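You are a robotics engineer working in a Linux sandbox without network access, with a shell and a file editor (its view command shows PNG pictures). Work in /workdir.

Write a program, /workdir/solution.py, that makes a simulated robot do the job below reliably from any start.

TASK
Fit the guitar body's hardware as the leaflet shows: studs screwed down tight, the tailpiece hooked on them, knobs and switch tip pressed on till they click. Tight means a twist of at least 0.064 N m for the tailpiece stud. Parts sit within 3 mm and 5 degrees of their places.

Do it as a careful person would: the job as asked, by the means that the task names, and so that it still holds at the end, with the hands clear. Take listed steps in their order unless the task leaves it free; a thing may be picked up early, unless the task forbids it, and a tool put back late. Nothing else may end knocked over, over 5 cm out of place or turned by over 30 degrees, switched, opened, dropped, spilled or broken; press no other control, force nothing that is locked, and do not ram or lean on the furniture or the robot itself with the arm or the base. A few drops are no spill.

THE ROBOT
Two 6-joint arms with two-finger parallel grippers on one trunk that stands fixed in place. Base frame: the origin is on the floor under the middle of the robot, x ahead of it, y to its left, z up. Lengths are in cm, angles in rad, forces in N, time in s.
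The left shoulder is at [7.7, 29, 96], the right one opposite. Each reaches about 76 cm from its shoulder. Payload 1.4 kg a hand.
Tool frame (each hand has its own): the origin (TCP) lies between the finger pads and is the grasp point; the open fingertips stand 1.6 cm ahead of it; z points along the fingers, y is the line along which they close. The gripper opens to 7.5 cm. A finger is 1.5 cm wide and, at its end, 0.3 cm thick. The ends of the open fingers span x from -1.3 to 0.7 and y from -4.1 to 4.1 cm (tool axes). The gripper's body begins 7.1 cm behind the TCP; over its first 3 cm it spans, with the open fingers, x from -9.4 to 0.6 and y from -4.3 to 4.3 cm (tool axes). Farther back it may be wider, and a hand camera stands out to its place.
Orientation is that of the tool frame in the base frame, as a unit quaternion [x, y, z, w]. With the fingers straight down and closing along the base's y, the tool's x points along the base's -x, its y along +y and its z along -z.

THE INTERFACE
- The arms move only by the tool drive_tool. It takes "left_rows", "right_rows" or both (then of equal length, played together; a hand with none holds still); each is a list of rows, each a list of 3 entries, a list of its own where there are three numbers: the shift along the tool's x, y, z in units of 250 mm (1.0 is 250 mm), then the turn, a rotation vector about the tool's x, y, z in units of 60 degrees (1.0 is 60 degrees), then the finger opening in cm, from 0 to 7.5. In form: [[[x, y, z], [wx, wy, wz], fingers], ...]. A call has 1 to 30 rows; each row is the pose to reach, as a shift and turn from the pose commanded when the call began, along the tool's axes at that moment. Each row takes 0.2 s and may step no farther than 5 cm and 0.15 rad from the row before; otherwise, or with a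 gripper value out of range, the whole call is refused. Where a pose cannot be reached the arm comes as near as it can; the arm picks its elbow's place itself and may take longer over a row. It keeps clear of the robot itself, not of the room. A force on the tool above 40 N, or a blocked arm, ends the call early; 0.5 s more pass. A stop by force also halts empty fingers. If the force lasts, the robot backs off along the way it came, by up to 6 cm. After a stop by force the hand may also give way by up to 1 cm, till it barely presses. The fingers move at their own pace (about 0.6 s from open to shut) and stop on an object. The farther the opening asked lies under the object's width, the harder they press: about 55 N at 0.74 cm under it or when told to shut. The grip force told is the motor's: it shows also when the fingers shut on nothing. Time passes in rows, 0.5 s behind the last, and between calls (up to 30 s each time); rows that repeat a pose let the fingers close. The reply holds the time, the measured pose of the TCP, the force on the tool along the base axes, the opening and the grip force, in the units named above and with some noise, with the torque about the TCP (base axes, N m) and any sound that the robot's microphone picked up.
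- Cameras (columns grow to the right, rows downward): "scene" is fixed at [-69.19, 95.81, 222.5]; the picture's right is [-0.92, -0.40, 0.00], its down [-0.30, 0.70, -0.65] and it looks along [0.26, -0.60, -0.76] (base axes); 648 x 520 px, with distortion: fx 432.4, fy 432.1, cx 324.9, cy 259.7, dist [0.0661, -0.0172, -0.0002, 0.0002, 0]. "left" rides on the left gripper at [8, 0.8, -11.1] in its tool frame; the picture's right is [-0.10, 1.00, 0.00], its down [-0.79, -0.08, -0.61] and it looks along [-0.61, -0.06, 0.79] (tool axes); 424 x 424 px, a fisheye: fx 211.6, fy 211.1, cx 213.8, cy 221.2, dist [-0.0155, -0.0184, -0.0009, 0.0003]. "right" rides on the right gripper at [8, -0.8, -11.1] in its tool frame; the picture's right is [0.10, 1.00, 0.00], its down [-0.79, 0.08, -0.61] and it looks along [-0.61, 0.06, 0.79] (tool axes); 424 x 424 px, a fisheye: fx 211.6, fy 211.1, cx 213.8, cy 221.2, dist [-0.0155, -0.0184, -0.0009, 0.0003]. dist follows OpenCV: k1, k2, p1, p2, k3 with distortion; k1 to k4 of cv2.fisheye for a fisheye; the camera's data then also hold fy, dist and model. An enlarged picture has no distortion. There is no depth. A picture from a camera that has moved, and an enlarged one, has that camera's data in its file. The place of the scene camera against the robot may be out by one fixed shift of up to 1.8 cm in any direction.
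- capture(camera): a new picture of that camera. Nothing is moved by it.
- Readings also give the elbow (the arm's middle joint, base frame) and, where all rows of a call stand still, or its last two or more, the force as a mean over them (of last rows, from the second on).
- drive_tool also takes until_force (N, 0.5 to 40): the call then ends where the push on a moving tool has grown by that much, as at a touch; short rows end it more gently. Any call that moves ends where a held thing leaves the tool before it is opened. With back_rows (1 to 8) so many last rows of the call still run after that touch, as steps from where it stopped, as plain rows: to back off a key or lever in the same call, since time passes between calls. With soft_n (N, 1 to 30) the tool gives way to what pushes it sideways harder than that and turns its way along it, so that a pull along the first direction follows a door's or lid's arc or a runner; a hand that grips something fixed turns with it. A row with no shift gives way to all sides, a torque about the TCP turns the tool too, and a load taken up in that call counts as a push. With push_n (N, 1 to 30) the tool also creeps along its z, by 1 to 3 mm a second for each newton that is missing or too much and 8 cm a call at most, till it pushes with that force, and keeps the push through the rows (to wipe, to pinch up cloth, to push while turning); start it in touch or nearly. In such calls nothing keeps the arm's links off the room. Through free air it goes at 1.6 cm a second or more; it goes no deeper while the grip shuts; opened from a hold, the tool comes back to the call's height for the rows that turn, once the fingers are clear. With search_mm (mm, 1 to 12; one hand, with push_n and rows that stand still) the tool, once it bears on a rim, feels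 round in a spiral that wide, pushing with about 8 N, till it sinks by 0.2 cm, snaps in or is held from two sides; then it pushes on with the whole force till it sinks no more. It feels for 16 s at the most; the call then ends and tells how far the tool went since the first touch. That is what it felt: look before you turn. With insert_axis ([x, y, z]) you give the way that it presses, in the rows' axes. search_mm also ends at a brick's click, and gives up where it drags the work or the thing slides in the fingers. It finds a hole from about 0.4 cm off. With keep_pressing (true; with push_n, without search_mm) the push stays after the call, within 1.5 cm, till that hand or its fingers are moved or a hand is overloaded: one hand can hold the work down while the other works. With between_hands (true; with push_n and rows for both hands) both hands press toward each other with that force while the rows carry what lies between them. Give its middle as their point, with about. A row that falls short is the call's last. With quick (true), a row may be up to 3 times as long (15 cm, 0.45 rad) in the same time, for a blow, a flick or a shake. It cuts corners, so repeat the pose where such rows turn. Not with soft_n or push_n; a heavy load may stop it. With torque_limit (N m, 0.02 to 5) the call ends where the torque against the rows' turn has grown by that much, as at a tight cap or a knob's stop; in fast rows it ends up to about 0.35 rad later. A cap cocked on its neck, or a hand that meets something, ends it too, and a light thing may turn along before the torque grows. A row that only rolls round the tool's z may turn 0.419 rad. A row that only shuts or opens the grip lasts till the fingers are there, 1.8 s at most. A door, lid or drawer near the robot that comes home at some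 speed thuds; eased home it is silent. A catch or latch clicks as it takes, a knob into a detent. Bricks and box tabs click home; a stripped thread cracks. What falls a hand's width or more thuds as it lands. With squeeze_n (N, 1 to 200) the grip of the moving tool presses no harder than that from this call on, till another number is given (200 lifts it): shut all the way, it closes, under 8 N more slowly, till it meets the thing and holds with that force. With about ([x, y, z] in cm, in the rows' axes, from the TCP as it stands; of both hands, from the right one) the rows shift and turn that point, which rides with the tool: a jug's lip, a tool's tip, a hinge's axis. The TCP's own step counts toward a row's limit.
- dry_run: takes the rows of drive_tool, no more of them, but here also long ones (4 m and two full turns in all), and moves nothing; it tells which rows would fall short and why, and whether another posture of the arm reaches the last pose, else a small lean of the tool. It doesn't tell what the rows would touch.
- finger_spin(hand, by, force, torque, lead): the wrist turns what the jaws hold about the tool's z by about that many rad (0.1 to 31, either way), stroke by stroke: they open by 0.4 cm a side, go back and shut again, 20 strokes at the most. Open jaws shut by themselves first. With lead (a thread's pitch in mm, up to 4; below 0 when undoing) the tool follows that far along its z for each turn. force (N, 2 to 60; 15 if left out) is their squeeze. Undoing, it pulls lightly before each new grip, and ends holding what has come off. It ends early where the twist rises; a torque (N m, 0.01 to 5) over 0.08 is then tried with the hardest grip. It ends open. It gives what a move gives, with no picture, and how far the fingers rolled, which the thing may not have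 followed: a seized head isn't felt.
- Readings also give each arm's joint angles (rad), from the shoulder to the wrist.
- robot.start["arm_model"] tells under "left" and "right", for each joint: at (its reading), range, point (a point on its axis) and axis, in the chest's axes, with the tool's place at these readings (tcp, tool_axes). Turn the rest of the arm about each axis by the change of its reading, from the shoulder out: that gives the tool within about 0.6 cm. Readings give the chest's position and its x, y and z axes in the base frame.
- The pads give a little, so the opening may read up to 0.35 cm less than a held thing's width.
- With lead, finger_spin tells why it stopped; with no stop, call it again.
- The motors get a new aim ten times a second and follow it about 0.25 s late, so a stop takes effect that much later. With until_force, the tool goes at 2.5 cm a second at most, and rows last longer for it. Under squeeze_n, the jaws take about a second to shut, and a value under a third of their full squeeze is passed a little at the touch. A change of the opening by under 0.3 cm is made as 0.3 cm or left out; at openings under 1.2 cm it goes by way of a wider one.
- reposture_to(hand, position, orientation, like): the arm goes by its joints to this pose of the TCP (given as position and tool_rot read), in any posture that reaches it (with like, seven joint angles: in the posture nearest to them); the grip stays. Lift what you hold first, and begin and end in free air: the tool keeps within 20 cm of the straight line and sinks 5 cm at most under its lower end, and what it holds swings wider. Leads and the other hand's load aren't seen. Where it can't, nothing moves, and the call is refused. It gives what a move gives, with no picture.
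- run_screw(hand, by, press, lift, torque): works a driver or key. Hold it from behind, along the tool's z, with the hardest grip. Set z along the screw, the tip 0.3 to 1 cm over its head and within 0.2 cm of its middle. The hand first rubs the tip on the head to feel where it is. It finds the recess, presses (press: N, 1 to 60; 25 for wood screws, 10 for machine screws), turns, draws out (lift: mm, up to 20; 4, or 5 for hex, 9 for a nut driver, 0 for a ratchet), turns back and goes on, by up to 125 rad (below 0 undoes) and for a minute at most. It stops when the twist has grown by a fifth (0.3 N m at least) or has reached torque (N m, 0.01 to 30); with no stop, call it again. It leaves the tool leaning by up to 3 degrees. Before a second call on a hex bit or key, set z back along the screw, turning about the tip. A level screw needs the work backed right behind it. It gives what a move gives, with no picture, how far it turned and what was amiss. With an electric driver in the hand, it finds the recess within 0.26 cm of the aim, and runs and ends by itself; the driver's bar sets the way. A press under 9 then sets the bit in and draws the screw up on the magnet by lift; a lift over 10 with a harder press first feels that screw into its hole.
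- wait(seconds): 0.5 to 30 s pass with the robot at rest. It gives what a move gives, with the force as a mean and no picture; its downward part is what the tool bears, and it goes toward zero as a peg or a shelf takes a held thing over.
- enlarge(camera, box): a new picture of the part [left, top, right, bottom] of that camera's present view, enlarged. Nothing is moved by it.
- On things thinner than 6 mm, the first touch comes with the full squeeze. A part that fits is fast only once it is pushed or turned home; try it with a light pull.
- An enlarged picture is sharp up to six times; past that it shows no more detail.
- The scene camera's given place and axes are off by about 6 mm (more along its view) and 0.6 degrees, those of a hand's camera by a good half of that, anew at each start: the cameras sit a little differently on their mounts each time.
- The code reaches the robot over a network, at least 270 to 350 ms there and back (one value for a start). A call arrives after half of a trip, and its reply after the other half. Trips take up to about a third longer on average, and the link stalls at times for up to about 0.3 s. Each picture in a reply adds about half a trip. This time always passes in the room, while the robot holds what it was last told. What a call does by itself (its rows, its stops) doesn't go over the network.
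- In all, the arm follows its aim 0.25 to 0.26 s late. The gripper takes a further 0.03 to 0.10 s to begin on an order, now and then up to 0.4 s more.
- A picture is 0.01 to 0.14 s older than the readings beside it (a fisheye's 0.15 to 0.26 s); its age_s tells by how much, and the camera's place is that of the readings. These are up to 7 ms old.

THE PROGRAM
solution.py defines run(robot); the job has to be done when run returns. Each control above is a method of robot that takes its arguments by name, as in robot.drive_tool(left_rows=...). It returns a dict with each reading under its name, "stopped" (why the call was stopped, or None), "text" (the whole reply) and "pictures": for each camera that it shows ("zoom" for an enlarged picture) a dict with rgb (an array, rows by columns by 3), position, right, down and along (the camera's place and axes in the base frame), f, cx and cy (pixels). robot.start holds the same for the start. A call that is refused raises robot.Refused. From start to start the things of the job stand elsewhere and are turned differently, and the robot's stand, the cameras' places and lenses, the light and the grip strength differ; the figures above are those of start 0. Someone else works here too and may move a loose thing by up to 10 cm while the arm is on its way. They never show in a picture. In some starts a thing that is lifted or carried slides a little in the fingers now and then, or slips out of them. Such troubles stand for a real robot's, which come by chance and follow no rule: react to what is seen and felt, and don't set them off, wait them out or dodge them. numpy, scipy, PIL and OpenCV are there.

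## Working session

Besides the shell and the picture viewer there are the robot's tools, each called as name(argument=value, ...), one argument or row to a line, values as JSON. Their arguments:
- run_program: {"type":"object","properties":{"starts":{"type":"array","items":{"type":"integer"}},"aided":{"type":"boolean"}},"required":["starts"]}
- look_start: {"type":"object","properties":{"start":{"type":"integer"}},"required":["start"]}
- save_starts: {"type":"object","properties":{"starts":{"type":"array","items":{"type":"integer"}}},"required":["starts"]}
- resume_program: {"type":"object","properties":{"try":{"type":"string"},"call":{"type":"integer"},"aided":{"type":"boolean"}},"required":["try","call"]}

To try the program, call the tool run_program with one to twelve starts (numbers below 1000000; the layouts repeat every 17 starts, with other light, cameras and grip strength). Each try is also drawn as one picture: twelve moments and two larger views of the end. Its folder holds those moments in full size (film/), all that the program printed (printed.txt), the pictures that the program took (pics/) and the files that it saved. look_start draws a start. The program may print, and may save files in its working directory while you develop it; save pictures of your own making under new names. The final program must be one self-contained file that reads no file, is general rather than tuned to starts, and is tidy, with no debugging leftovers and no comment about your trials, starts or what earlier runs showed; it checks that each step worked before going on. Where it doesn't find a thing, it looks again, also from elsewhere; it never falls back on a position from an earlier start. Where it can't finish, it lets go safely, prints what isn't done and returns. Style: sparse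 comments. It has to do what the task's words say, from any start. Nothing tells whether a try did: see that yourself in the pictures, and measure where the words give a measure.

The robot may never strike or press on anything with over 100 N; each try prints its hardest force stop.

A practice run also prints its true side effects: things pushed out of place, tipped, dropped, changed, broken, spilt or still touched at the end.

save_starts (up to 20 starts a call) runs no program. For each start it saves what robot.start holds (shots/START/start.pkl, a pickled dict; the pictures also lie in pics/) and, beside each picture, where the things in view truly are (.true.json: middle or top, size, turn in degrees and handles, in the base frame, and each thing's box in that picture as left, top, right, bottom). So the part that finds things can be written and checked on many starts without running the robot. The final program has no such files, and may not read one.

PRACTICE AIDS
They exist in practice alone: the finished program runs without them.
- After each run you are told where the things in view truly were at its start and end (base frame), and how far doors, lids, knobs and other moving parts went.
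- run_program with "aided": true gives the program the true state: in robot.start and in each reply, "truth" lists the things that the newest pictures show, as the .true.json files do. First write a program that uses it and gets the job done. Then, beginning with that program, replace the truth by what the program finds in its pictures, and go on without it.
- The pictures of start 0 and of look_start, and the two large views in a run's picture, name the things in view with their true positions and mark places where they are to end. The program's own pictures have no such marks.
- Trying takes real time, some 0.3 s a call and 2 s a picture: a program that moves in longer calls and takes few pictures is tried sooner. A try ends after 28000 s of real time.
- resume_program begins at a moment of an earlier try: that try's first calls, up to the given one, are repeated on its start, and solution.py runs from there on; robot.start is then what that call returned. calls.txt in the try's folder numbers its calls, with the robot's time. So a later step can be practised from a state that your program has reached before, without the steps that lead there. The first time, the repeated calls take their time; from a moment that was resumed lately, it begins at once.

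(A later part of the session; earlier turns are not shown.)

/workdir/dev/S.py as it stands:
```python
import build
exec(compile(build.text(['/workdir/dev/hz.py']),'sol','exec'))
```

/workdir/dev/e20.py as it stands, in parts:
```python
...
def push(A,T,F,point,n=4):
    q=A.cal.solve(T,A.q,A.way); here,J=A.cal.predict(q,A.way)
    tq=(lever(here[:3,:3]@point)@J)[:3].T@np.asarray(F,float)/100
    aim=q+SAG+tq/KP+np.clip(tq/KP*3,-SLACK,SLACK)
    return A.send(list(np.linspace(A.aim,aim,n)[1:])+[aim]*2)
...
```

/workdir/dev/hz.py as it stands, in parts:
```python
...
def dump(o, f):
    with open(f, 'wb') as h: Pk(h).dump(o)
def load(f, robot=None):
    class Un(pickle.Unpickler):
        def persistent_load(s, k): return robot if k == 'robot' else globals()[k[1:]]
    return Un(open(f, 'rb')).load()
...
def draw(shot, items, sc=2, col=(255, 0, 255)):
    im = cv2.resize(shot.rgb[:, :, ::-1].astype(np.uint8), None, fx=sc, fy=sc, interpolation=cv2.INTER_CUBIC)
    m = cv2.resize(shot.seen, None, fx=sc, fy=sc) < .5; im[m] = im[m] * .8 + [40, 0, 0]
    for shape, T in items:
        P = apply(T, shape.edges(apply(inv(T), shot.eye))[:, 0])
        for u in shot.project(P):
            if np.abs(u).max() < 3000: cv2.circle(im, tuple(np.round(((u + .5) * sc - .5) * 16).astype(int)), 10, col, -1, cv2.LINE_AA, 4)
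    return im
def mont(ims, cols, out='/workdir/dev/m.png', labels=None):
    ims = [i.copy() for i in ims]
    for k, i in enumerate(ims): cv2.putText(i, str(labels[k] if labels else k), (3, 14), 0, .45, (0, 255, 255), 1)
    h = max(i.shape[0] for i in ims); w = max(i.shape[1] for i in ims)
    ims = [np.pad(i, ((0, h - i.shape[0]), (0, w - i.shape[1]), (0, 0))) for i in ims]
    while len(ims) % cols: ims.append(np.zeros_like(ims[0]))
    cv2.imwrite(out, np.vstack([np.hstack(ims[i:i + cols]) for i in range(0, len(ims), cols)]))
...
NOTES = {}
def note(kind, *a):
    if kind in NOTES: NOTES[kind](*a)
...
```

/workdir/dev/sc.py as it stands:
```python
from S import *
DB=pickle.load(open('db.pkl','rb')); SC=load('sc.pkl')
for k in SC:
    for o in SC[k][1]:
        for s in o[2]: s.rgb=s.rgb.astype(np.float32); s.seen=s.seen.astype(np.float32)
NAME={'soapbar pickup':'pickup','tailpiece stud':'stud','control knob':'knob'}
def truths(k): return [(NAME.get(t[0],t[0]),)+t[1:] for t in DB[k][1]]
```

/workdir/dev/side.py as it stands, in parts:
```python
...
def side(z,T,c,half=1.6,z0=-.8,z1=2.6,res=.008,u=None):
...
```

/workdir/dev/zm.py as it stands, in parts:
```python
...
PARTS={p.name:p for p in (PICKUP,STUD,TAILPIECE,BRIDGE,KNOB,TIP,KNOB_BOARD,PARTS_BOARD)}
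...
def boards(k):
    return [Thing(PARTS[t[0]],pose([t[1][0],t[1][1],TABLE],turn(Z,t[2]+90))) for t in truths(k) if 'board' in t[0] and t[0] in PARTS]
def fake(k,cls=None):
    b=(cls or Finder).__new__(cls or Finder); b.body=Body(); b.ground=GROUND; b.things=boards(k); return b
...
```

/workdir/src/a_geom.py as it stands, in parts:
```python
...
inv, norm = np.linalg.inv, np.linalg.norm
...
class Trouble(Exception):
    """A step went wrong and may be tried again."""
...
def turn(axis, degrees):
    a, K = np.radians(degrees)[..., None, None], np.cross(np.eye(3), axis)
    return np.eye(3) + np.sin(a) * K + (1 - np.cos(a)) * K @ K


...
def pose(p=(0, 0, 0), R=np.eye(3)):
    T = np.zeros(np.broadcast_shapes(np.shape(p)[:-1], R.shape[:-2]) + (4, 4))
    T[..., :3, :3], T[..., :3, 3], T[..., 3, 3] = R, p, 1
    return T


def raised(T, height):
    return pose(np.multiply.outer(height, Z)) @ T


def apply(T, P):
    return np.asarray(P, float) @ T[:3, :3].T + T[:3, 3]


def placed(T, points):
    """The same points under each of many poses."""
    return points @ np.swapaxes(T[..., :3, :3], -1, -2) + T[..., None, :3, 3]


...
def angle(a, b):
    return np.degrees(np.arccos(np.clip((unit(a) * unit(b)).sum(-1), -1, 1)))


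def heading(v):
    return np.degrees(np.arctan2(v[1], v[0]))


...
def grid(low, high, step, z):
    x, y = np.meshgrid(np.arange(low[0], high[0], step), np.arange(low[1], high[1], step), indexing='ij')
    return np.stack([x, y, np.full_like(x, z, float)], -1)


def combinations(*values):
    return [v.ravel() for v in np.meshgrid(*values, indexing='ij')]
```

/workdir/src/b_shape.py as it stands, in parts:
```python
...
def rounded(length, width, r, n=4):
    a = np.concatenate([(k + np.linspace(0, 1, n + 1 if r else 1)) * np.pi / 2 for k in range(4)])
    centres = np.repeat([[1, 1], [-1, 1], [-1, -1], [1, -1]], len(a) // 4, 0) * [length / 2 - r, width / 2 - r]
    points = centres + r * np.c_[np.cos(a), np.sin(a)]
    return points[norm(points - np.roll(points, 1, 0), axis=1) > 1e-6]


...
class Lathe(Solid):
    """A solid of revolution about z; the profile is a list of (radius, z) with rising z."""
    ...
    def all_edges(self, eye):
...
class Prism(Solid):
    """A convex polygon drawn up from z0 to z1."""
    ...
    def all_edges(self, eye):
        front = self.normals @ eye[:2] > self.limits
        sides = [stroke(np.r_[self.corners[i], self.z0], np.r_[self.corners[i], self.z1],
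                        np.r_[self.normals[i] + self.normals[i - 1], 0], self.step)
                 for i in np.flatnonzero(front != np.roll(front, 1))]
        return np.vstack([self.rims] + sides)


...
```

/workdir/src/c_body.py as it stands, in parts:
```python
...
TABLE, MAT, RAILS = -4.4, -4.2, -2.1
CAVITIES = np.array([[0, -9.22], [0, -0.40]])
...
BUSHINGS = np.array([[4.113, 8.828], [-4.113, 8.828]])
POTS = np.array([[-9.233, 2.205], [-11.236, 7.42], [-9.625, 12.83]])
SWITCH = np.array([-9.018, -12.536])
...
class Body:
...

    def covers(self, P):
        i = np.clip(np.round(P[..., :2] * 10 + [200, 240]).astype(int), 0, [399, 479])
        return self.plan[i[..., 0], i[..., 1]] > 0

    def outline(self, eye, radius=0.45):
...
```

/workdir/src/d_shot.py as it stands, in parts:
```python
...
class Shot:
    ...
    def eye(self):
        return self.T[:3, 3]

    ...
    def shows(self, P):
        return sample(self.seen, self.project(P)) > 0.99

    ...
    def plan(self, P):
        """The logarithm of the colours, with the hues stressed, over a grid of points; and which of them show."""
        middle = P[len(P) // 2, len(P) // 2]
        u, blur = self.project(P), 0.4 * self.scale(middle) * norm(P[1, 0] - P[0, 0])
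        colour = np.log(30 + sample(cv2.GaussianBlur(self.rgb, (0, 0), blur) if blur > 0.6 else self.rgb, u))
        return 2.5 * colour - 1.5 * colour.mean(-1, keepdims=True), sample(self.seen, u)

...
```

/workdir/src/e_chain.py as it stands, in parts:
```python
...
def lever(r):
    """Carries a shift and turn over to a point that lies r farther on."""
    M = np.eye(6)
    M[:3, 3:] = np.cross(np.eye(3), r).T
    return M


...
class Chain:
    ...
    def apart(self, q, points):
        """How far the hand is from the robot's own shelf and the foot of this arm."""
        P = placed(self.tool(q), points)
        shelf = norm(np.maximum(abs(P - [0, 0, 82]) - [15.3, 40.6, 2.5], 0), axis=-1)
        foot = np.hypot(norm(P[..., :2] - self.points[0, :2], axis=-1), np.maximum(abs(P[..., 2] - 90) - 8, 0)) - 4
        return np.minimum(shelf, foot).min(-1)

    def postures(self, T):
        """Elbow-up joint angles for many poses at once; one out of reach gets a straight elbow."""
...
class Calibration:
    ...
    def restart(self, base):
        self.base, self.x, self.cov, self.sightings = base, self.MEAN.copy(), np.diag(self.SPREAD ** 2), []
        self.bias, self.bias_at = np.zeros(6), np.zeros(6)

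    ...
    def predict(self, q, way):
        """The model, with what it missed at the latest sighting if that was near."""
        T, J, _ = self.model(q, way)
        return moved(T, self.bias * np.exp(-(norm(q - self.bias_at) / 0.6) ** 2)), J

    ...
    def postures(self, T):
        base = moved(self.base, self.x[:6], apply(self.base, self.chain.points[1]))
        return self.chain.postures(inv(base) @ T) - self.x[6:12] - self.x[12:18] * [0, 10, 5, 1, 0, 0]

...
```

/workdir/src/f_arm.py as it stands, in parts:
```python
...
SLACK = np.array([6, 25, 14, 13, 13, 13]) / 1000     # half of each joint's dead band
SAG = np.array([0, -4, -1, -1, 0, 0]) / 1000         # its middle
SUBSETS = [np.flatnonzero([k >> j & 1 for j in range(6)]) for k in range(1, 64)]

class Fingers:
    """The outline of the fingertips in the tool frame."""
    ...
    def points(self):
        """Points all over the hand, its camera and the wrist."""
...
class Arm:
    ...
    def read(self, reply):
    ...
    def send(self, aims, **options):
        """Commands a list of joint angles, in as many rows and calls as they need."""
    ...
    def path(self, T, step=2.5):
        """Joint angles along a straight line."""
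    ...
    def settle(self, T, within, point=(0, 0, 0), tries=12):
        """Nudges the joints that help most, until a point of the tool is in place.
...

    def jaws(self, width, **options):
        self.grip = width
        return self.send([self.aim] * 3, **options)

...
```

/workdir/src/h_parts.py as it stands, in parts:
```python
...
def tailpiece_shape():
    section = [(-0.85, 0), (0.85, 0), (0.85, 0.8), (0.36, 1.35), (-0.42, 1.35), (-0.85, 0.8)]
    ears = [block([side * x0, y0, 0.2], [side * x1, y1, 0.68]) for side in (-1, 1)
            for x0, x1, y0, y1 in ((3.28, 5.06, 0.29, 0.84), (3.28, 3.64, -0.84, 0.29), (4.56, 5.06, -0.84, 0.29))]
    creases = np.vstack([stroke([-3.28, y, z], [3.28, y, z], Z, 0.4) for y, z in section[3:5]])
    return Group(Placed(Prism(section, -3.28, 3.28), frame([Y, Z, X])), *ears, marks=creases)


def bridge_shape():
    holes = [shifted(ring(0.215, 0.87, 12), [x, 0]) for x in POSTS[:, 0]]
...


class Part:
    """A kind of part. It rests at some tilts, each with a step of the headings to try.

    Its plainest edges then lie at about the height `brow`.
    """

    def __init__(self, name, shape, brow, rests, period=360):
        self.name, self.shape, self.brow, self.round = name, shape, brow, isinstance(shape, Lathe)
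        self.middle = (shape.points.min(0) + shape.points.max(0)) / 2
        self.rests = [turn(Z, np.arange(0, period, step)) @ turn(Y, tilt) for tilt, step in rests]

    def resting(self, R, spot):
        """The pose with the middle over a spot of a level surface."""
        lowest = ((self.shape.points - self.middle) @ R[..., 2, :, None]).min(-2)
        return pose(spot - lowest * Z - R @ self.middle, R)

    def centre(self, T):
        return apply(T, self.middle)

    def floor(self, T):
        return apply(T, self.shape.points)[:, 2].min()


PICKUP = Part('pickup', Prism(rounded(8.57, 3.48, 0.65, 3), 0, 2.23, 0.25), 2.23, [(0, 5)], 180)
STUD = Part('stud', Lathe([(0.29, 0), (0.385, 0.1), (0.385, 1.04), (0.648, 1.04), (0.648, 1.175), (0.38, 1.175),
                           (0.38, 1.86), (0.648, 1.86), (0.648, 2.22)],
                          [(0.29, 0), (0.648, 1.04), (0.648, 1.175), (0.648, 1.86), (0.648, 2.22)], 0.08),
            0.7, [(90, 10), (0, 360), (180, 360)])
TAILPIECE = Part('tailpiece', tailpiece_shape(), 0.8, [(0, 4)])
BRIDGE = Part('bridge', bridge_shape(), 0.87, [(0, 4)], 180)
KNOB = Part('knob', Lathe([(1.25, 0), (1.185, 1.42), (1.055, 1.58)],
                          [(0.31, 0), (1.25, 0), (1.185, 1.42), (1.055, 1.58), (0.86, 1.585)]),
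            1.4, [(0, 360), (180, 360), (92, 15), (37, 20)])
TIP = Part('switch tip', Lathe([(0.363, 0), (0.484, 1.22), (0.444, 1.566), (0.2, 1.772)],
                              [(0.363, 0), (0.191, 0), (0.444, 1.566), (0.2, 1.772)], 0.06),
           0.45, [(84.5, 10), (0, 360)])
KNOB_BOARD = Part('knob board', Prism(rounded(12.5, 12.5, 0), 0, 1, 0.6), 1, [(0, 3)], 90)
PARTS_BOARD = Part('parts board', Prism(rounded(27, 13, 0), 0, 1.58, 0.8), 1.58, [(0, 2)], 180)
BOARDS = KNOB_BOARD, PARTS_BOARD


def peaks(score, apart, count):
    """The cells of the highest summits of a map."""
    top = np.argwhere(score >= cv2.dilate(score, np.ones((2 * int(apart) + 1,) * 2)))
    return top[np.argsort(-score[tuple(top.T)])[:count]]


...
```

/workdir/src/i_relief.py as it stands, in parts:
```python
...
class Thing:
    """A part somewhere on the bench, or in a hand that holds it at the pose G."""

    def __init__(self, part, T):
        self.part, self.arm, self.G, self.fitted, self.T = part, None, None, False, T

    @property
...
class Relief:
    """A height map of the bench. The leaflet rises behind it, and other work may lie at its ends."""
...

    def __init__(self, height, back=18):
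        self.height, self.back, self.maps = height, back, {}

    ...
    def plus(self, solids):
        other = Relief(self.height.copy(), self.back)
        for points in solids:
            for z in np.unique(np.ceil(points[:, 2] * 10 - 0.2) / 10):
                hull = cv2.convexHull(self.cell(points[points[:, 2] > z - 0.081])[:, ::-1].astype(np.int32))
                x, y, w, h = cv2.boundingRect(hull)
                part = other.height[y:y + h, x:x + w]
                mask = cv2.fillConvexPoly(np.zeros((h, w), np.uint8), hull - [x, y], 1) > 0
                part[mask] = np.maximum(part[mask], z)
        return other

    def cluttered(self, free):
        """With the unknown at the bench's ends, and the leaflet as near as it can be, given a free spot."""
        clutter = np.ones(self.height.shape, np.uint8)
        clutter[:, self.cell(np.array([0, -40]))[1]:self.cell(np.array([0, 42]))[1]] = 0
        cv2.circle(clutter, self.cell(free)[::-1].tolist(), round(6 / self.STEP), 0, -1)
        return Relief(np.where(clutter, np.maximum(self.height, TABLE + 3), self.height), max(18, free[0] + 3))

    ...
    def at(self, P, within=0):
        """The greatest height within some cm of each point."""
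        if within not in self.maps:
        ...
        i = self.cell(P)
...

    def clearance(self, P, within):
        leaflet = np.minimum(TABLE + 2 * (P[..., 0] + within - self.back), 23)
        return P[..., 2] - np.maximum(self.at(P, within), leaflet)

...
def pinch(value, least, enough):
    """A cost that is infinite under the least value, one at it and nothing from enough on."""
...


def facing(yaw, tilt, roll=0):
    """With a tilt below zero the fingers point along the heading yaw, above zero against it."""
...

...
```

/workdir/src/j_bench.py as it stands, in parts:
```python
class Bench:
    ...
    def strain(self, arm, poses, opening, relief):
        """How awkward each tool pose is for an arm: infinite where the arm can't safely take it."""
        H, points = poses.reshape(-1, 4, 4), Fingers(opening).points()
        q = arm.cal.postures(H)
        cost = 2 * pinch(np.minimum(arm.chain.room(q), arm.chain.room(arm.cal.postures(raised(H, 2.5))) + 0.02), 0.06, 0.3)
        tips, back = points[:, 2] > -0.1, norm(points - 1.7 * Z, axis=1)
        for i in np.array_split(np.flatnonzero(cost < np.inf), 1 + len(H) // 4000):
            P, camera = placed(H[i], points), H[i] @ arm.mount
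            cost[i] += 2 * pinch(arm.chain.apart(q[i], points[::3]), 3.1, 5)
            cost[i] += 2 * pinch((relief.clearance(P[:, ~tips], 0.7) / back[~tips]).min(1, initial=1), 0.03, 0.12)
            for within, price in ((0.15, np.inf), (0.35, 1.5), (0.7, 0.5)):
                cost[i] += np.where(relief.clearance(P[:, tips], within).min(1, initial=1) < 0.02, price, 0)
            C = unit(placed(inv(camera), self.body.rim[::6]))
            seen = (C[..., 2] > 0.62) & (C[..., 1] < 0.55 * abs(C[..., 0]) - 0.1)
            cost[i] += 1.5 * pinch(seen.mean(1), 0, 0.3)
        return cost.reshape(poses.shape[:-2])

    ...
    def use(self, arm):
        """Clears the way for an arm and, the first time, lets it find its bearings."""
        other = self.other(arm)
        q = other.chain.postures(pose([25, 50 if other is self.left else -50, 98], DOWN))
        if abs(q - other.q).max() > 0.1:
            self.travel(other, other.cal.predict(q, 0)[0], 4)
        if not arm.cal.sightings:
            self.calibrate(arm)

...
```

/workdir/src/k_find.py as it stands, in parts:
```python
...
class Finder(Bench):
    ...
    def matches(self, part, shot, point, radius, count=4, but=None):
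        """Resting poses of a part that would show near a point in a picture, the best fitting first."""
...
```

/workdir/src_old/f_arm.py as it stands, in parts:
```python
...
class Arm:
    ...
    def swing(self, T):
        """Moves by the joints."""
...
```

```bash
cd /workdir && python3 - <<'E'
def sub(p,a,b):
    s=open(p).read(); assert a in s,(p,a); open(p,'w').write(s.replace(a,b))
# parts
p='src/h_parts.py'; s=open(p).read()
a=s.index('class Part:'); b=s.index('def peaks(')
s=s[:a]+'''class Part:
    """A kind of part, of which the job has `count`.

    It rests at some tilts, each with a step of the headings to try; its plainest edges then lie at about
    the height `brow`. It is taken at the height `waist`, and may be set down at the tilts `lays`.
    """

    def __init__(self, name, count, shape, brow, rests, period=360, waist=0.0, squeeze=30, lays=(0,)):
        self.name, self.count, self.shape, self.brow = name, count, shape, brow
        self.waist, self.squeeze, self.lays, self.round = waist, squeeze, lays, isinstance(shape, Lathe)
        self.middle, self.size = (shape.points.min(0) + shape.points.max(0)) / 2, np.ptp(shape.points, axis=0)
        self.rests = [turn(Z, np.arange(0, period, step)) @ turn(Y, tilt) for tilt, step in rests]
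        self.spins = pose(R=turn(Z, np.arange(0, 360, 15 if self.round else period)))

    def resting(self, R, spot):
        """The pose with the middle over a spot of a level surface."""
        lowest = ((self.shape.points - self.middle) @ R[..., 2, :, None]).min(-2)
        return pose(spot - lowest * Z - R @ self.middle, R)

    def nearest(self, T, like):
        """The pose that looks the same as T and is turned most like another."""
        if self.round:
            return pose(T[:3, 3], swing(like[:3, 2], T[:3, 2]) @ like[:3, :3])
        return max(T @ self.spins, key=lambda U: U[:3, 0] @ like[:3, 0])

    def centre(self, T):
        return apply(T, self.middle)

    def floor(self, T):
        return apply(T, self.shape.points)[:, 2].min()


PICKUP = Part('pickup', 2, Prism(rounded(8.57, 3.48, 0.65, 3), 0, 2.23, 0.25), 2.23, [(0, 5)], 180, 1.85, 25)
STUD = Part('stud', 2, Lathe([(0.29, 0), (0.385, 0.1), (0.385, 1.04), (0.648, 1.04), (0.648, 1.175), (0.38, 1.175),
                              (0.38, 1.86), (0.648, 1.86), (0.648, 2.22)],
                             [(0.29, 0), (0.648, 1.04), (0.648, 1.175), (0.648, 1.86), (0.648, 2.22)], 0.08),
            0.7, [(90, 10), (0, 360), (180, 360)], waist=1.6, lays=(90,))
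TAILPIECE = Part('tailpiece', 1, tailpiece_shape(), 0.8, [(0, 4)], waist=0.5)
BRIDGE = Part('bridge', 1, bridge_shape(), 0.87, [(0, 4)], 180, waist=0.5)
KNOB = Part('knob', 3, Lathe([(1.25, 0), (1.185, 1.42), (1.055, 1.58)],
                             [(0.31, 0), (1.25, 0), (1.185, 1.42), (1.055, 1.58), (0.86, 1.585)]),
            1.4, [(0, 360), (180, 360), (92, 15), (37, 20)], waist=1.05, squeeze=35, lays=(0, 92, 180))
TIP = Part('switch tip', 1, Lathe([(0.363, 0), (0.484, 1.22), (0.444, 1.566), (0.2, 1.772)],
                                  [(0.363, 0), (0.191, 0), (0.444, 1.566), (0.2, 1.772)], 0.06),
           0.45, [(84.5, 10), (0, 360)], waist=1.22, squeeze=20, lays=(84.5,))
KNOB_BOARD = Part('knob board', 1, Prism(rounded(12.5, 12.5, 0), 0, 1.03, 0.6), 1.03, [(0, 3)], 90)
PARTS_BOARD = Part('parts board', 1, Prism(rounded(27, 13, 0), 0, 1.58, 0.8), 1.58, [(0, 2)], 180)
BOARDS, LARGE, SMALL = (KNOB_BOARD, PARTS_BOARD), (PICKUP, TAILPIECE, BRIDGE), (STUD, KNOB, TIP)


'''+s[b:]
open(p,'w').write(s)
# body: flat places
sub('src/c_body.py','''    def covers(self, P):
        i = np.clip(np.round(P[..., :2] * 10 + [200, 240]).astype(int), 0, [399, 479])
        return self.plan[i[..., 0], i[..., 1]] > 0
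''','''        x, y = np.mgrid[-20:20:0.1, -24:24:0.1]
        hollow = (abs(x) < 4.4) & (y < 1.5) & (abs(y - CAVITIES[:, 1].mean()) > 2.6)
        self.inland = cv2.distanceTransform(self.plan * ~hollow, cv2.DIST_L2, 5) / 10

    def flat(self, P):
        """How far points are from the edge of the top face and from its hollows."""
        i = np.clip(np.round(P[..., :2] * 10 + [200, 240]).astype(int), 0, [399, 479])
        return self.inland[i[..., 0], i[..., 1]]

    def covers(self, P):
        i = np.clip(np.round(P[..., :2] * 10 + [200, 240]).astype(int), 0, [399, 479])
        return self.plan[i[..., 0], i[..., 1]] > 0
''')
sub('src/c_body.py','''1)

        x, y =''','''1)
        x, y =''')
# arm
sub('src/f_arm.py',"SUBSETS =","STIFFNESS = np.array([120, 120, 120, 10, 10, 10])    # N m / rad\nSUBSETS =")
sub('src/f_arm.py','''    def jaws(self''','''    def push(self, T, force, point):
        """Bears with a force on what holds a point of the tool near the pose T."""
        q = self.path(T)[-1]
        here, J = self.cal.predict(q, self.way)
        bend = (lever(here[:3, :3] @ point) @ J)[:3].T @ force / 100 / STIFFNESS
        aim = q + SAG + bend + np.clip(3 * bend, -SLACK, SLACK)
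        return self.send(list(np.linspace(self.aim, aim, 4)[1:]) + [aim] * 2)

    def relax(self):
        self.send(list(np.linspace(self.aim, self.q + SAG, 4)[1:]) + [self.q + SAG])

    def feel(self, T, within, point, tries=3):
        """Settles where something may be in the way, which must not be taken for the joints' friction."""
        edges = self.edges.copy()
        try:
            return self.settle(T, within, point, tries)
        finally:
            self.edges = edges

    def jaws(self''')
# things
sub('src/i_relief.py','''    def __init__(self, part, T):
        self.part, self.arm, self.G, self.fitted, self.T = part, None, None, False, T
''','''    def __init__(self, part, T, score=0):
        self.part, self.score, self.arm, self.fitted = part, score, None, False
        self.G, self.width, self.sound, self.T = None, 0, False, T
''')
# strain with an opening for each pose
p='src/j_bench.py'; s=open(p).read()
a=s.index("        H, points = poses.reshape"); b=s.index("            cost[i] += 2 * pinch(arm.chain.apart")
s=s[:a]+'''        H, points = poses.reshape(-1, 4, 4), Fingers(0).points()
        opening, sides = np.broadcast_to(opening, poses.shape[:-2]).ravel(), (Fingers(1).points() - points)[:, 1:2]
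        cost, q, down = np.full(len(H), np.inf), np.zeros((len(H), 6)), H[:, 2, 2] < -0.5
        q[down] = arm.cal.postures(H[down])
        room = np.minimum(arm.chain.room(q[down]), arm.chain.room(arm.cal.postures(raised(H[down], 2.5))) + 0.02)
        cost[down] = 2 * pinch(room, 0.06, 0.3)
        tips, back = points[:, 2] > -0.1, norm(points - 1.7 * Z, axis=1)
        for i in np.array_split(np.flatnonzero(cost < np.inf), 1 + len(H) // 4000):
            P, camera = placed(H[i], points) + sides * (opening[i, None] * H[i, :3, 1])[:, None], H[i] @ arm.mount
'''+s[b:]
s=s.replace("arm.chain.apart(q[i], points[::3])","arm.chain.apart(q[i], Fingers(4).points()[::3])")
open(p,'w').write(s)
E
cat > src/l_plan.py <<'E'
# ---------------------------------------------------------------- choosing holds

def hand(point, R, depth):
    """Tool poses that have the pads on a point and the fingertips depth cm under it."""
    up = R[..., 2, 0]
    offset = R[..., 0] * np.interp(up, [-0.42, 0.42], [0.65, -0.75])[..., None] + 1.7 * R[..., 2]
    offset[..., 2] = 1.7 * R[..., 2, 2] + np.minimum(0.65 * up, -0.75 * up) + depth
    return pose(point - offset, R)


def holds(part, T, skews=range(0, 360, 15), rolls=(-20, -10, 0, 10, 20), spares=(1.8, 0.7)):
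    """Ways to take a resting part: the tool's poses in the part's frame, the openings, the risks,
    and which holds are sound enough to fit the part with."""
    lying = part.round and abs(T[2, 2]) < 0.97
    skew, tilt, roll, spare = combinations(skews, range(-57, 46, 3), rolls, spares)
    off = abs((skew + 90) % 180 - 90) * (lying or not part.round)
    ends = lying & (off > 50)
    point = np.where(ends[:, None], part.centre(T), apply(T, part.waist * Z))
    R = facing(heading(T[:3, 2 if lying else 0]) + skew, tilt, roll)
    K = inv(T) @ hand(point, R, np.minimum(0.55, point[:, 2] - part.floor(T) - 0.12))
    P = placed(inv(K), part.shape.all_edges(50 * Z)[::2, 0])
    opening = 2 * np.where(abs(P[..., 0]) < 1.7, abs(P[..., 1]), 0).max(1) + spare
    risk = np.where(ends, 1.5 + (90 - off) / 10, off / 10) + (roll / 11) ** 2 + 0.7 * (spare < 1) + ((tilt + 10) / 55) ** 2
    keep = (opening < 7.5) & (lying | (off < 35))
    return K[keep], opening[keep], risk[keep], ((off == 0) & (roll == 0))[keep]


class Plan:
    """The easiest way to bring a thing to its goal, with rests on the body's top where one hold won't do."""

    def __init__(self, bench, thing, goal):
        self.bench, self.thing, self.part, self.relief = bench, thing, thing.part, bench.relief(thing)
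        self.goals = goal @ (np.eye(4)[None] if self.part is BRIDGE else self.part.spins)
        self.rests = None

    def level(self, K):
        """Spins holds about a round part's axis, so that they come from above when it lies."""
        return pose(R=turn(Z, -np.degrees(np.arctan2(K[:, 1, 2], K[:, 0, 2])))) @ K if self.part.round else K

    def finish(self, arm, K):
        """The cost of each hold at each pose of the goal."""
        H = self.goals @ K[:, None]
        return self.bench.strain(arm, H, self.part.size[1] + 0.9, self.relief) + 4 * (1 + H[..., 2, 2])

    def set_down(self, arm, K):
        """The cost of each hold at each rest, with what follows from there."""
        if self.rests is None:
            self.weigh_rests()
        H = self.rests @ self.level(K)[:, None]
        return self.bench.strain(arm, H, self.part.size[1] + 1.8, self.relief) + self.later[arm]

    def weigh_rests(self):
        part, bench = self.part, self.bench
        spots = grid([-14, -14], [15, 20], 3.5, 0).reshape(-1, 3)
        spots = spots[(bench.body.flat(spots) > 2.6) & (self.relief.at(spots, 2.4) < 0.05)]
        R = turn(Z, np.arange(0, 360, 20)) @ turn(Y, np.array(part.lays))[:, None, None]
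        rests = part.resting(R, spots[:, None])
        P = placed(rests, part.shape.points)
        room = np.where((bench.body.flat(P) > 0.6).all(-1) & (self.relief.at(P, 0.7) < 0.05).all(-1), 0, np.inf)
        room += pinch(bench.body.flat(spots), 2, 4.5)[:, None]
        found = [holds(part, T, (0,) if part.round and abs(T[2, 2]) > 0.97 else (0, 180), (0,), (1.8,)) for T in rests[:, 0, 0]]
        K = self.level(np.concatenate([f[0] for f in found]))
        risk = np.concatenate([np.where(np.arange(len(found)) == k, f[2][:, None], np.inf) for k, f in enumerate(found)])
        there = [bench.strain(arm, rests @ K[:, None, None, None], part.size[1] + 1.8, self.relief) for arm in bench.arms]
        direct = [self.finish(arm, K).min(1) for arm in bench.arms]
        later = np.full((2,) + room.shape, np.inf)
        for _ in range(3):
            onward = np.minimum(direct, (there + later[:, None]).min((2, 3, 4)))
            value = (there + (onward[..., None] + risk)[..., None, None]).min(1)
            if part.round:
                value = np.where(abs(rests[..., 2, 2]) > 0.97, value.min(-1, keepdims=True), value)
            later = 2.5 + room + np.minimum(value, value[::-1] + 1)
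        best = np.argsort(later.min(0), axis=None)[:400]
        self.rests, self.later = rests.reshape(-1, 4, 4)[best], dict(zip(bench.arms, later.reshape(2, -1)[:, best]))

    def pick(self, shunned):
        """The arm, the hold and the opening to take the thing with."""
        K, opening, risk, sound = holds(self.part, self.thing.T)
        H, options = self.thing.T @ K, []
        for U in shunned:
            risk = risk + 2 * pinch(np.hypot(angle(H[:, :3, 0], U[:3, 0]), 10 * norm(H[:, :3, 3] - U[:3, 3], axis=1)), 0, 45)
        relief = self.bench.relief(self.thing)
        costs = [(arm, risk + self.bench.strain(arm, H, opening, relief) + 0.5 * (arm is not self.bench.busy))
                 for arm in self.bench.arms]
        for arm, cost in costs:
            i = np.flatnonzero(sound & (cost < np.inf))
            options += zip(cost[i] + self.finish(arm, K[i]).min(1), [arm] * len(i), i)
        if min((o[0] for o in options), default=np.inf) > min(cost.min() for _, cost in costs) + 3.5:
            for arm, cost in costs:
                order = np.argsort(cost)
                i = np.r_[order[:30], order[sound[order]][:400:5]]
                i = i[cost[i] < np.inf]
                options += zip(cost[i] + self.set_down(arm, K[i]).min(1), [arm] * len(i), i)
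        cost, arm, i = min(options, key=lambda o: o[0], default=(np.inf, None, 0))
        if cost == np.inf:
            raise Trouble('no hold of the %s will do' % self.part.name)
        note('pick', self, cost, arm, H[i], opening[i], risk[i])
        return arm, K[i], opening[i], sound[i]

    def place(self):
        """Where to put the held thing next, and whether that is its goal."""
        thing, K = self.thing, inv(self.thing.G)[None]
        direct = self.finish(thing.arm, K)[0] + (0 if thing.sound else np.inf)
        if direct.min() > 3.5:
            cost = self.set_down(thing.arm, K)[0]
            if cost.min() < direct.min():
                return self.rests[cost.argmin()] @ self.level(K)[0] @ thing.G, False
        if direct.min() == np.inf:
            raise Trouble('there is no way to put the %s down' % self.part.name)
        return self.goals[direct.argmin()], True
E
sed -i 's/        self.left, self.right = self.arms = \[Arm(robot, side, pose(\[-42, 0, -78.4\])) for side in (.left., .right.)\]/&\n        self.busy = None/; s/        other = self.other(arm)$/        other, self.busy = self.other(arm), arm/' src/j_bench.py
cat > dev/pl.py <<'E'
from zm import *
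import time
START=pickle.load(open('/workdir/shots/0/start.pkl','rb'))
class FR: start=START
def world(k,cls=Finder):
    b=cls(FR()); b.things=boards(k)
    for A in b.arms: A.cal.restart(pose(-DB[k][0]))
    for n,c,yaw,tilt,*_ in truths(k):
        if n not in PARTS or 'board' in n: continue
        p=PARTS[n]
        if p.round: R=turn(Z,yaw-90)@turn(Y,84.5 if n=='switch tip' else tilt)
        else: R=turn(Z,yaw+90)
        T=p.resting(R,np.r_[c[:2],0]); z=c[2]-p.centre(T)[2]
        z=min((TABLE,MAT,-3.37,RAILS),key=lambda v:abs(v-z)); b.things.append(Thing(p,raised(T,z)))
    return b
GOALS=[(PICKUP,np.r_[c,-1.2]) for c in CAVITIES]+[(STUD,np.r_[c,-.18]) for c in BUSHINGS]+[(TAILPIECE,[0,8.9,.13]),(BRIDGE,[0,4.216,.7])]+[(KNOB,np.r_[c,.55]) for c in POTS]+[(TIP,np.r_[SWITCH,1.])]
def desc(H): return 'y%d t%d r%d'%(heading(np.cross(H[:3,1],Z)),np.degrees(np.arctan2(H[2,0],-H[2,2])),np.degrees(np.arcsin(H[2,1])))
if __name__=='__main__':
  NOTES['pick']=lambda s,cost,arm,H,o,r: print(' [%s %.1f %s o%.1f r%.1f]'%(arm.side[0],cost,desc(H),o,r),end='')
  for k in map(int,sys.argv[1:]):
    b=world(k); print('== layout',k,DB[k][0])
    for part,g in GOALS:
        t0=time.time(); th=[t for t in b.things if t.part is part and not t.fitted][0]; P=Plan(b,th,pose(g)); print('%-6s (%.0f,%.0f)'%(part.name[-6:],*th.centre[:2]),end='')
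        try:
            for _ in range(5):
                arm,K,o,th.sound=P.pick([]); b.busy=arm; T=th.T; th.arm=arm; th.G=inv(K)
                T,final=P.place(); th.arm=None; th.T=T
                print(' ->%s %s'%('G' if final else '(%.0f,%.0f)'%tuple(th.centre[:2]),desc(T@K)),end='')
                if final: break
        except Trouble as e: print(' !!!',e,end=''); th.arm=None
        th.T=pose(g); th.fitted=True
        if part is STUD: th.T=raised(th.T,-.74)
        print(' %.1fs'%(time.time()-t0))
E
cd dev && time python3 pl.py 1 13
```

```text
== layout 1 [34.5  -1.95 78.4 ]
pickup (29,-23) !!! no hold of the pickup will do 0.1s
pickup (16,-25) [r 3.9 y46 t-26 r0 o4.2 r0.8] ->G y0 t-26 r0 0.1s
stud   (-8,36) !!! no hold of the stud will do 0.3s
stud   (20,20) !!! no hold of the stud will do 0.2s
lpiece (7,26) [l 1.0 y0 t-14 r0 o3.5 r0.0] ->G y0 t-14 r0 0.2s
bridge (7,31) [l 0.4 y0 t-6 r0 o3.2 r0.0] ->G y0 t-6 r0 0.1s
knob   (-14,-28) [r 2.0 y-8 t18 r0 o4.3 r0.3] ->G y-30 t18 r0 0.3s
knob   (-4,-34) [r 2.1 y-26 t5 r0 o4.3 r0.1] ->G y135 t-34 r0 0.2s
knob   (7,-27) [r 0.1 y-23 t-3 r0 o4.3 r0.0] ->G y-29 t-3 r0 0.5s
ch tip (6,-21) [r 5.9 y-84 t14 r0 o3.6 r1.7] ->(7,-4) y128 t0 r0 [r 1.3 y39 t-48 r0 o2.7 r0.5] ->G y-74 t36 r0 1.4s
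== layout 13 [34.5  13.05 78.4 ]
pickup (18,-10) !!! no hold of the pickup will do 0.1s
pickup (13,-28) [r 1.2 y15 t-21 r0 o5.3 r0.0] ->G y0 t-21 r0 0.1s
stud   (-13,37) [l 6.0 y82 t9 r0 o3.1 r0.1] ->(0,10) y-80 t9 r0 [l 1.4 y-80 t-57 r0 o3.1 r0.7] ->G y104 t33 r0 1.8s
stud   (18,20) !!! no hold of the stud will do 0.2s
lpiece (6,25) [l 0.6 y2 t-18 r0 o3.5 r0.0] ->G y0 t-18 r0 0.2s
bridge (6,30) [l 0.4 y2 t-6 r0 o3.2 r0.0] ->G y0 t-6 r0 0.2s
knob   (1,-37) [r 1.0 y49 t-21 r0 o4.3 r0.0] ->G y75 t-21 r0 0.7s
knob   (-16,-32) [r 9.0 y-1 t33 r0 o4.3 r0.6] ->(-7,-3) y80 t-55 r0 [l 2.3 y-100 t-50 r0 o4.3 r0.6] ->G y74 t41 r0 2.4s
knob   (18,-38) [r 10.7 y-4 t-50 r10 o4.5 r1.4] ->(7,-4) y71 t-51 r10 [l 0.5 y-3 t-3 r0 o4.3 r0.0] ->G y-60 t-3 r0 2.6s
ch tip (-10,-40) [r 9.0 y-91 t-6 r0 o3.1 r1.5] ->(-7,-3) y64 t-5 r1 [r 1.2 y80 t-54 r0 o2.7 r0.6] ->G y-58 t30 r0 1.5s
real	0m17.225s
user	0m14.986s
sys	0m2.187s
```

```bash
cd /workdir/dev && python3 - <<'E'
from sc import *
for k in range(17):
    print(k,[(np.round(t[1],1).tolist(),)+t[2:] for t in truths(k) if t[0]=='leaflet'])
import json,glob
J=json.load(open(glob.glob('/workdir/shots/1/pics/*scene.true.json')[0])); print([t for t in (J if isinstance(J,list) else J['things']) if t['name']=='leaflet'])
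E
python3 - <<'E'
from sc import *
ims=[]
for k in (1,11,13,9):
    for j in (2,5): ims.append(draw(SC[k][1][j][2][0],[],1))
mont(ims,4)
E
```

```text
0 [([32.0, 4.2, 8.9], -94.0, 0, [42.0, 19.3, 26.5], [74.0, 100.5])]
1 [([34.8, 6.0, 8.9], -94.0, 0, [42.0, 19.3, 26.5], [74.0, 100.5]), ([30.4, -78.0, 8.9], -90.0, 0, [42.0, 19.3, 26.5], [74.0, 100.5])]
2 [([32.1, -4.6, 8.9], -92.0, 0, [42.0, 19.3, 26.5], [74.0, 100.5])]
3 [([34.0, -10.4, 8.9], -82.0, 0, [42.0, 19.3, 26.5], [74.0, 100.5])]
4 [([30.3, -7.5, 8.9], -91.0, 0, [42.0, 19.3, 26.5], [74.0, 100.5]), ([30.4, -78.0, 8.9], -90.0, 0, [42.0, 19.3, 26.5], [74.0, 100.5])]
5 [([31.0, -8.2, 8.9], -90.0, 0, [42.0, 19.3, 26.5], [74.0, 100.5])]
6 [([32.6, 5.6, 8.9], -90.0, 0, [42.0, 19.3, 26.5], [74.0, 100.5])]
7 []
8 [([33.3, -4.2, 8.9], -97.0, 0, [42.0, 19.3, 26.5], [74.0, 100.5])]
9 [([30.6, 1.3, 8.9], -83.0, 0, [42.0, 19.3, 26.5], [74.0, 100.5])]
10 [([33.3, -5.6, 8.9], -90.0, 0, [42.0, 19.3, 26.5], [74.0, 100.5])]
11 [([33.5, 2.0, 8.9], -95.0, 0, [42.0, 19.3, 26.5], [74.0, 100.5])]
12 [([29.2, 0.4, 8.9], -82.0, 0, [42.0, 19.3, 26.5], [74.0, 100.5])]
13 [([32.2, 7.3, 8.9], -89.0, 0, [42.0, 19.3, 26.5], [74.0, 100.5])]
14 []
15 [([28.9, 9.6, 8.9], -89.0, 0, [42.0, 19.3, 26.5], [74.0, 100.5])]
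16 [([28.1, 13.6, 8.9], -92.0, 0, [42.0, 19.3, 26.5], [74.0, 100.5])]
[{'name': 'leaflet', 'centre': [69.3, 4.1, 87.3], 'size': [42.0, 19.3, 26.5], 'yaw': -94.0, 'tilt': 0, 'foot_top_z': [74.0, 100.5], 'box': [8, 238, 139, 371]}]
```

View /workdir/dev/m.png

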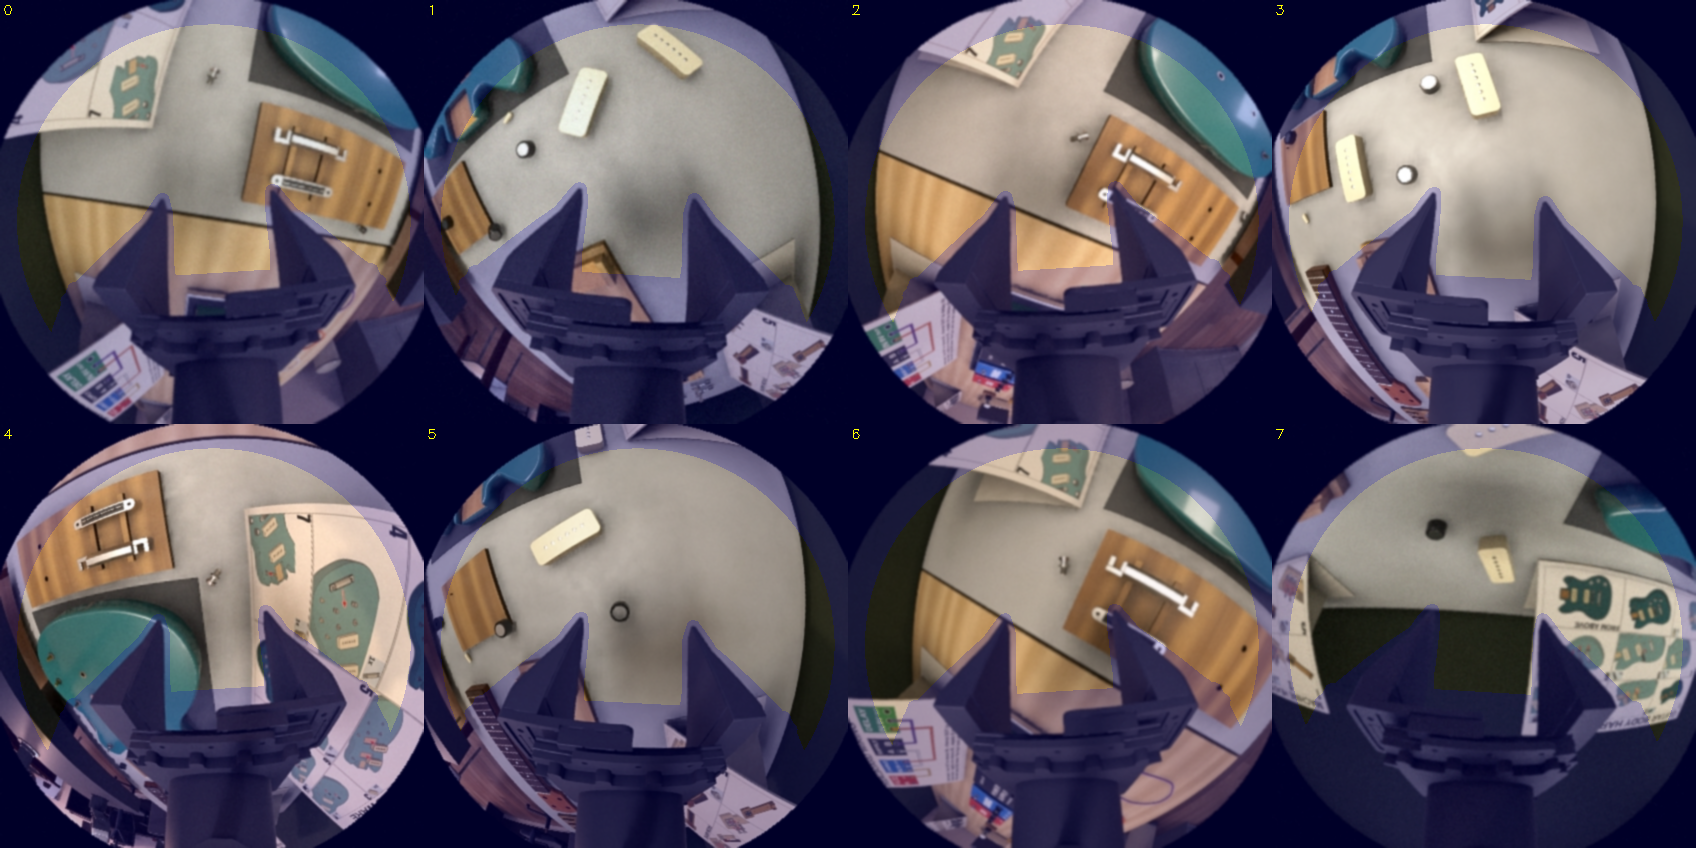

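```bash
cd /workdir && python3 - <<'E'
def sub(p,a,b):
    s=open(p).read(); assert a in s,(p,a); open(p,'w').write(s.replace(a,b))
p='src/i_relief.py'
sub(p,'''    def __init__(self, height, back=18):
        self.height, self.back, self.maps = height, back, {}''','''    def __init__(self, height, free=np.zeros(3)):
        self.height, self.free, self.maps = height, free, {}''')
sub(p,"other = Relief(self.height.copy(), self.back)","other = Relief(self.height.copy(), self.free)")
sub(p,"self.height), max(18, free[0] + 3))","self.height), free)")
sub(p,'''        leaflet = np.minimum(TABLE + 2 * (P[..., 0] + within - self.back), 23)
''','''        x, y = self.free[:2]
        foot = np.where(P[..., 1] * np.sign(y) > abs(y) - 5, max(18, x + 3.5), 18)
        leaflet = np.minimum(TABLE + 1.8 * (P[..., 0] + within - foot), 23)
''')
sub('src/l_plan.py',"relief = self.bench.relief(self.thing)\n","relief = self.bench.relief(self.thing).cluttered(self.thing.centre)\n")
E
cd dev && cat > q13.py <<'E'
from zm import *
OUT={}
for k in range(17):
    b=fake(k); OUT[k]={}
    for n,c,yaw,tilt,*_ in truths(k):
        if n not in ('stud','knob','switch tip') or (n=='knob' and tilt in (0,180)): continue
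        p=PARTS[n]; best=(0,None)
        for side,sp,shots,_ in SC[k][1]:
            for s in shots:
                if s.shows(c) and norm(c-sp)<17:
                    M=[m for m in b.matches(p,s,c,.7) if abs(angle(m[1][:3,2],Z)-tilt)<12]
                    if M and M[0][0]>best[0]: best=M[0]
        OUT[k][tuple(c)]=None if best[1] is None else heading(best[1][:3,2])
        print(k,n,c,yaw,tilt,'%.2f'%best[0],None if best[1] is None else round(heading(best[1][:3,2])))
pickle.dump(OUT,open('head.pkl','wb'))
E
time python3 q13.py | awk '{printf "%s | ", $0} END {print ""}' | sed 's/  */ /g'
```

```text
0 stud [-15. 26.35 -3.8 ] 113.0 90 0.56 -62 | 0 stud [-2.1 21.15 -3.8 ] 54.0 90 0.51 -34 | 0 switch tip [ -8.8 -29.55 -3. ] 64.0 85 0.73 -41 | 1 stud [-7.7 36.35 -3.8 ] -17.0 90 0.50 163 | 1 knob [ -4.5 -34.25 -3. ] 64.0 40 0.70 -58 | 1 stud [20.3 20.25 -3.8 ] 78.0 90 0.50 -101 | 1 switch tip [ 5.9 -20.85 -4. ] 96.0 85 0.54 25 | 2 stud [-16.7 24.15 -3.8 ] 99.0 90 0.49 -86 | 2 stud [23.6 35.35 -3.8 ] 63.0 90 0.49 -118 | 2 switch tip [ 16.8 -23.85 -4. ] -161.0 85 0.39 81 | 3 stud [15.4 25.45 -3.8 ] -12.0 90 0.51 168 | 3 switch tip [ 2.1 -37.25 -4. ] -30.0 85 0.76 35 | 3 stud [17.9 13.25 -3.8 ] -98.0 90 0.61 82 | 4 switch tip [ -9.6 -21.95 -4. ] -101.0 85 0.46 -170 | 4 stud [21.3 24.25 -3.8 ] -43.0 90 0.59 139 | 4 stud [ 8.2 21.25 -3.8 ] 124.0 90 0.59 -57 | 5 stud [-10.1 37.45 -3.8 ] 0.0 90 0.46 17 | 5 knob [-12.7 -36.55 -3.1 ] -173.0 33 0.70 -82 | 5 switch tip [-11.5 -41.85 -4. ] -87.0 85 0.55 -150 | 5 stud [21.7 20.45 -3.8 ] -89.0 90 0.60 94 | 6 stud [-15.7 31.65 -3.8 ] 27.0 90 0.50 -153 | 6 stud [18.2 14.45 -3.8 ] 57.0 90 0.41 -119 | 6 switch tip [ -2.3 -45.95 -4. ] -1.0 85 0.64 116 | 7 stud [-18. 32.55 -3.8 ] -41.0 90 0.60 138 | 7 stud [-17. 23.35 -3.8 ] 38.0 90 0.59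 -143 | 7 switch tip [-14.1 -19.95 -3.8 ] -149.0 82 0.68 132 | 8 stud [-13.4 27.05 -3.8 ] 104.0 90 0.48 19 | 8 stud [11.9 37.05 -3.8 ] 26.0 90 0.51 -154 | 8 switch tip [-11.6 -38.05 -4. ] 82.0 85 0.67 -8 | 9 stud [17.3 28.65 -3.8 ] 111.0 90 0.48 96 | 9 stud [-17.9 26.05 -3.8 ] -104.0 90 0.41 75 | 9 switch tip [ 1.8 -38.45 -4. ] 127.0 85 0.59 -139 | 10 stud [-16.9 27.05 -3.8 ] 81.0 90 0.39 101 | 10 stud [19.7 24.35 -3.8 ] -149.0 90 0.52 -165 | 10 switch tip [-16.4 -31.25 -4. ] 131.0 85 0.37 -137 | 11 stud [16.2 26.75 -3.8 ] 44.0 90 0.49 79 | 11 stud [-16.7 23.15 -3.8 ] 106.0 90 0.45 -77 | 11 switch tip [-10. -36.75 -4. ] -142.0 85 0.58 114 | 12 stud [-16.1 27.25 -3.8 ] -94.0 90 0.45 -80 | 12 knob [-17.6 -28.45 -3.2 ] 104.0 91 0.55 -160 | 12 stud [-0.1 37.55 -3.8 ] -159.0 90 0.51 -29 | 12 switch tip [ 24.6 -35.55 -4. ] 43.0 85 0.54 -36 | 13 stud [-13.2 37.35 -3.8 ] -8.0 90 0.56 177 | 13 switch tip [-10.1 -39.75 -4. ] -166.0 85 0.52 -91 | 13 stud [18.1 19.95 -3.8 ] 51.0 90 0.53 -129 | 14 stud [-18.1 33.95 -3.8 ] 119.0 90 0.57 -61 | 14 stud [-1. 21.45 -3.8 ] 142.0 90 0.51 63 | 14 switch tip [-16.5 -31.45 -4. ] -116.0 85 0.49 148 | 15 stud [-17.5 26.85 -3.8 ] -24.0 90 0.51 156 | 15 stud [-3.6 21.25 -3.8 ] 144.0 90 0.52 49 | 15 switch tip [ 8.4 -35.45 -4. ] 149.0 85 0.46 65 | 16 stud [ 6.6 37.45 -3.8 ] 38.0 90 0.61 -143 | 16 stud [-18.5 15.45 -3.8 ] 176.0 90 0.50 -4 | 16 knob [ -8. -26.75 -3. ] -41.0 34 0.65 62 | 16 switch tip [ 3.3 -25.95 -4. ] 102.0 85 0.50 -158 | 
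real	0m36.239s
user	0m34.627s
sys	0m1.613s
```

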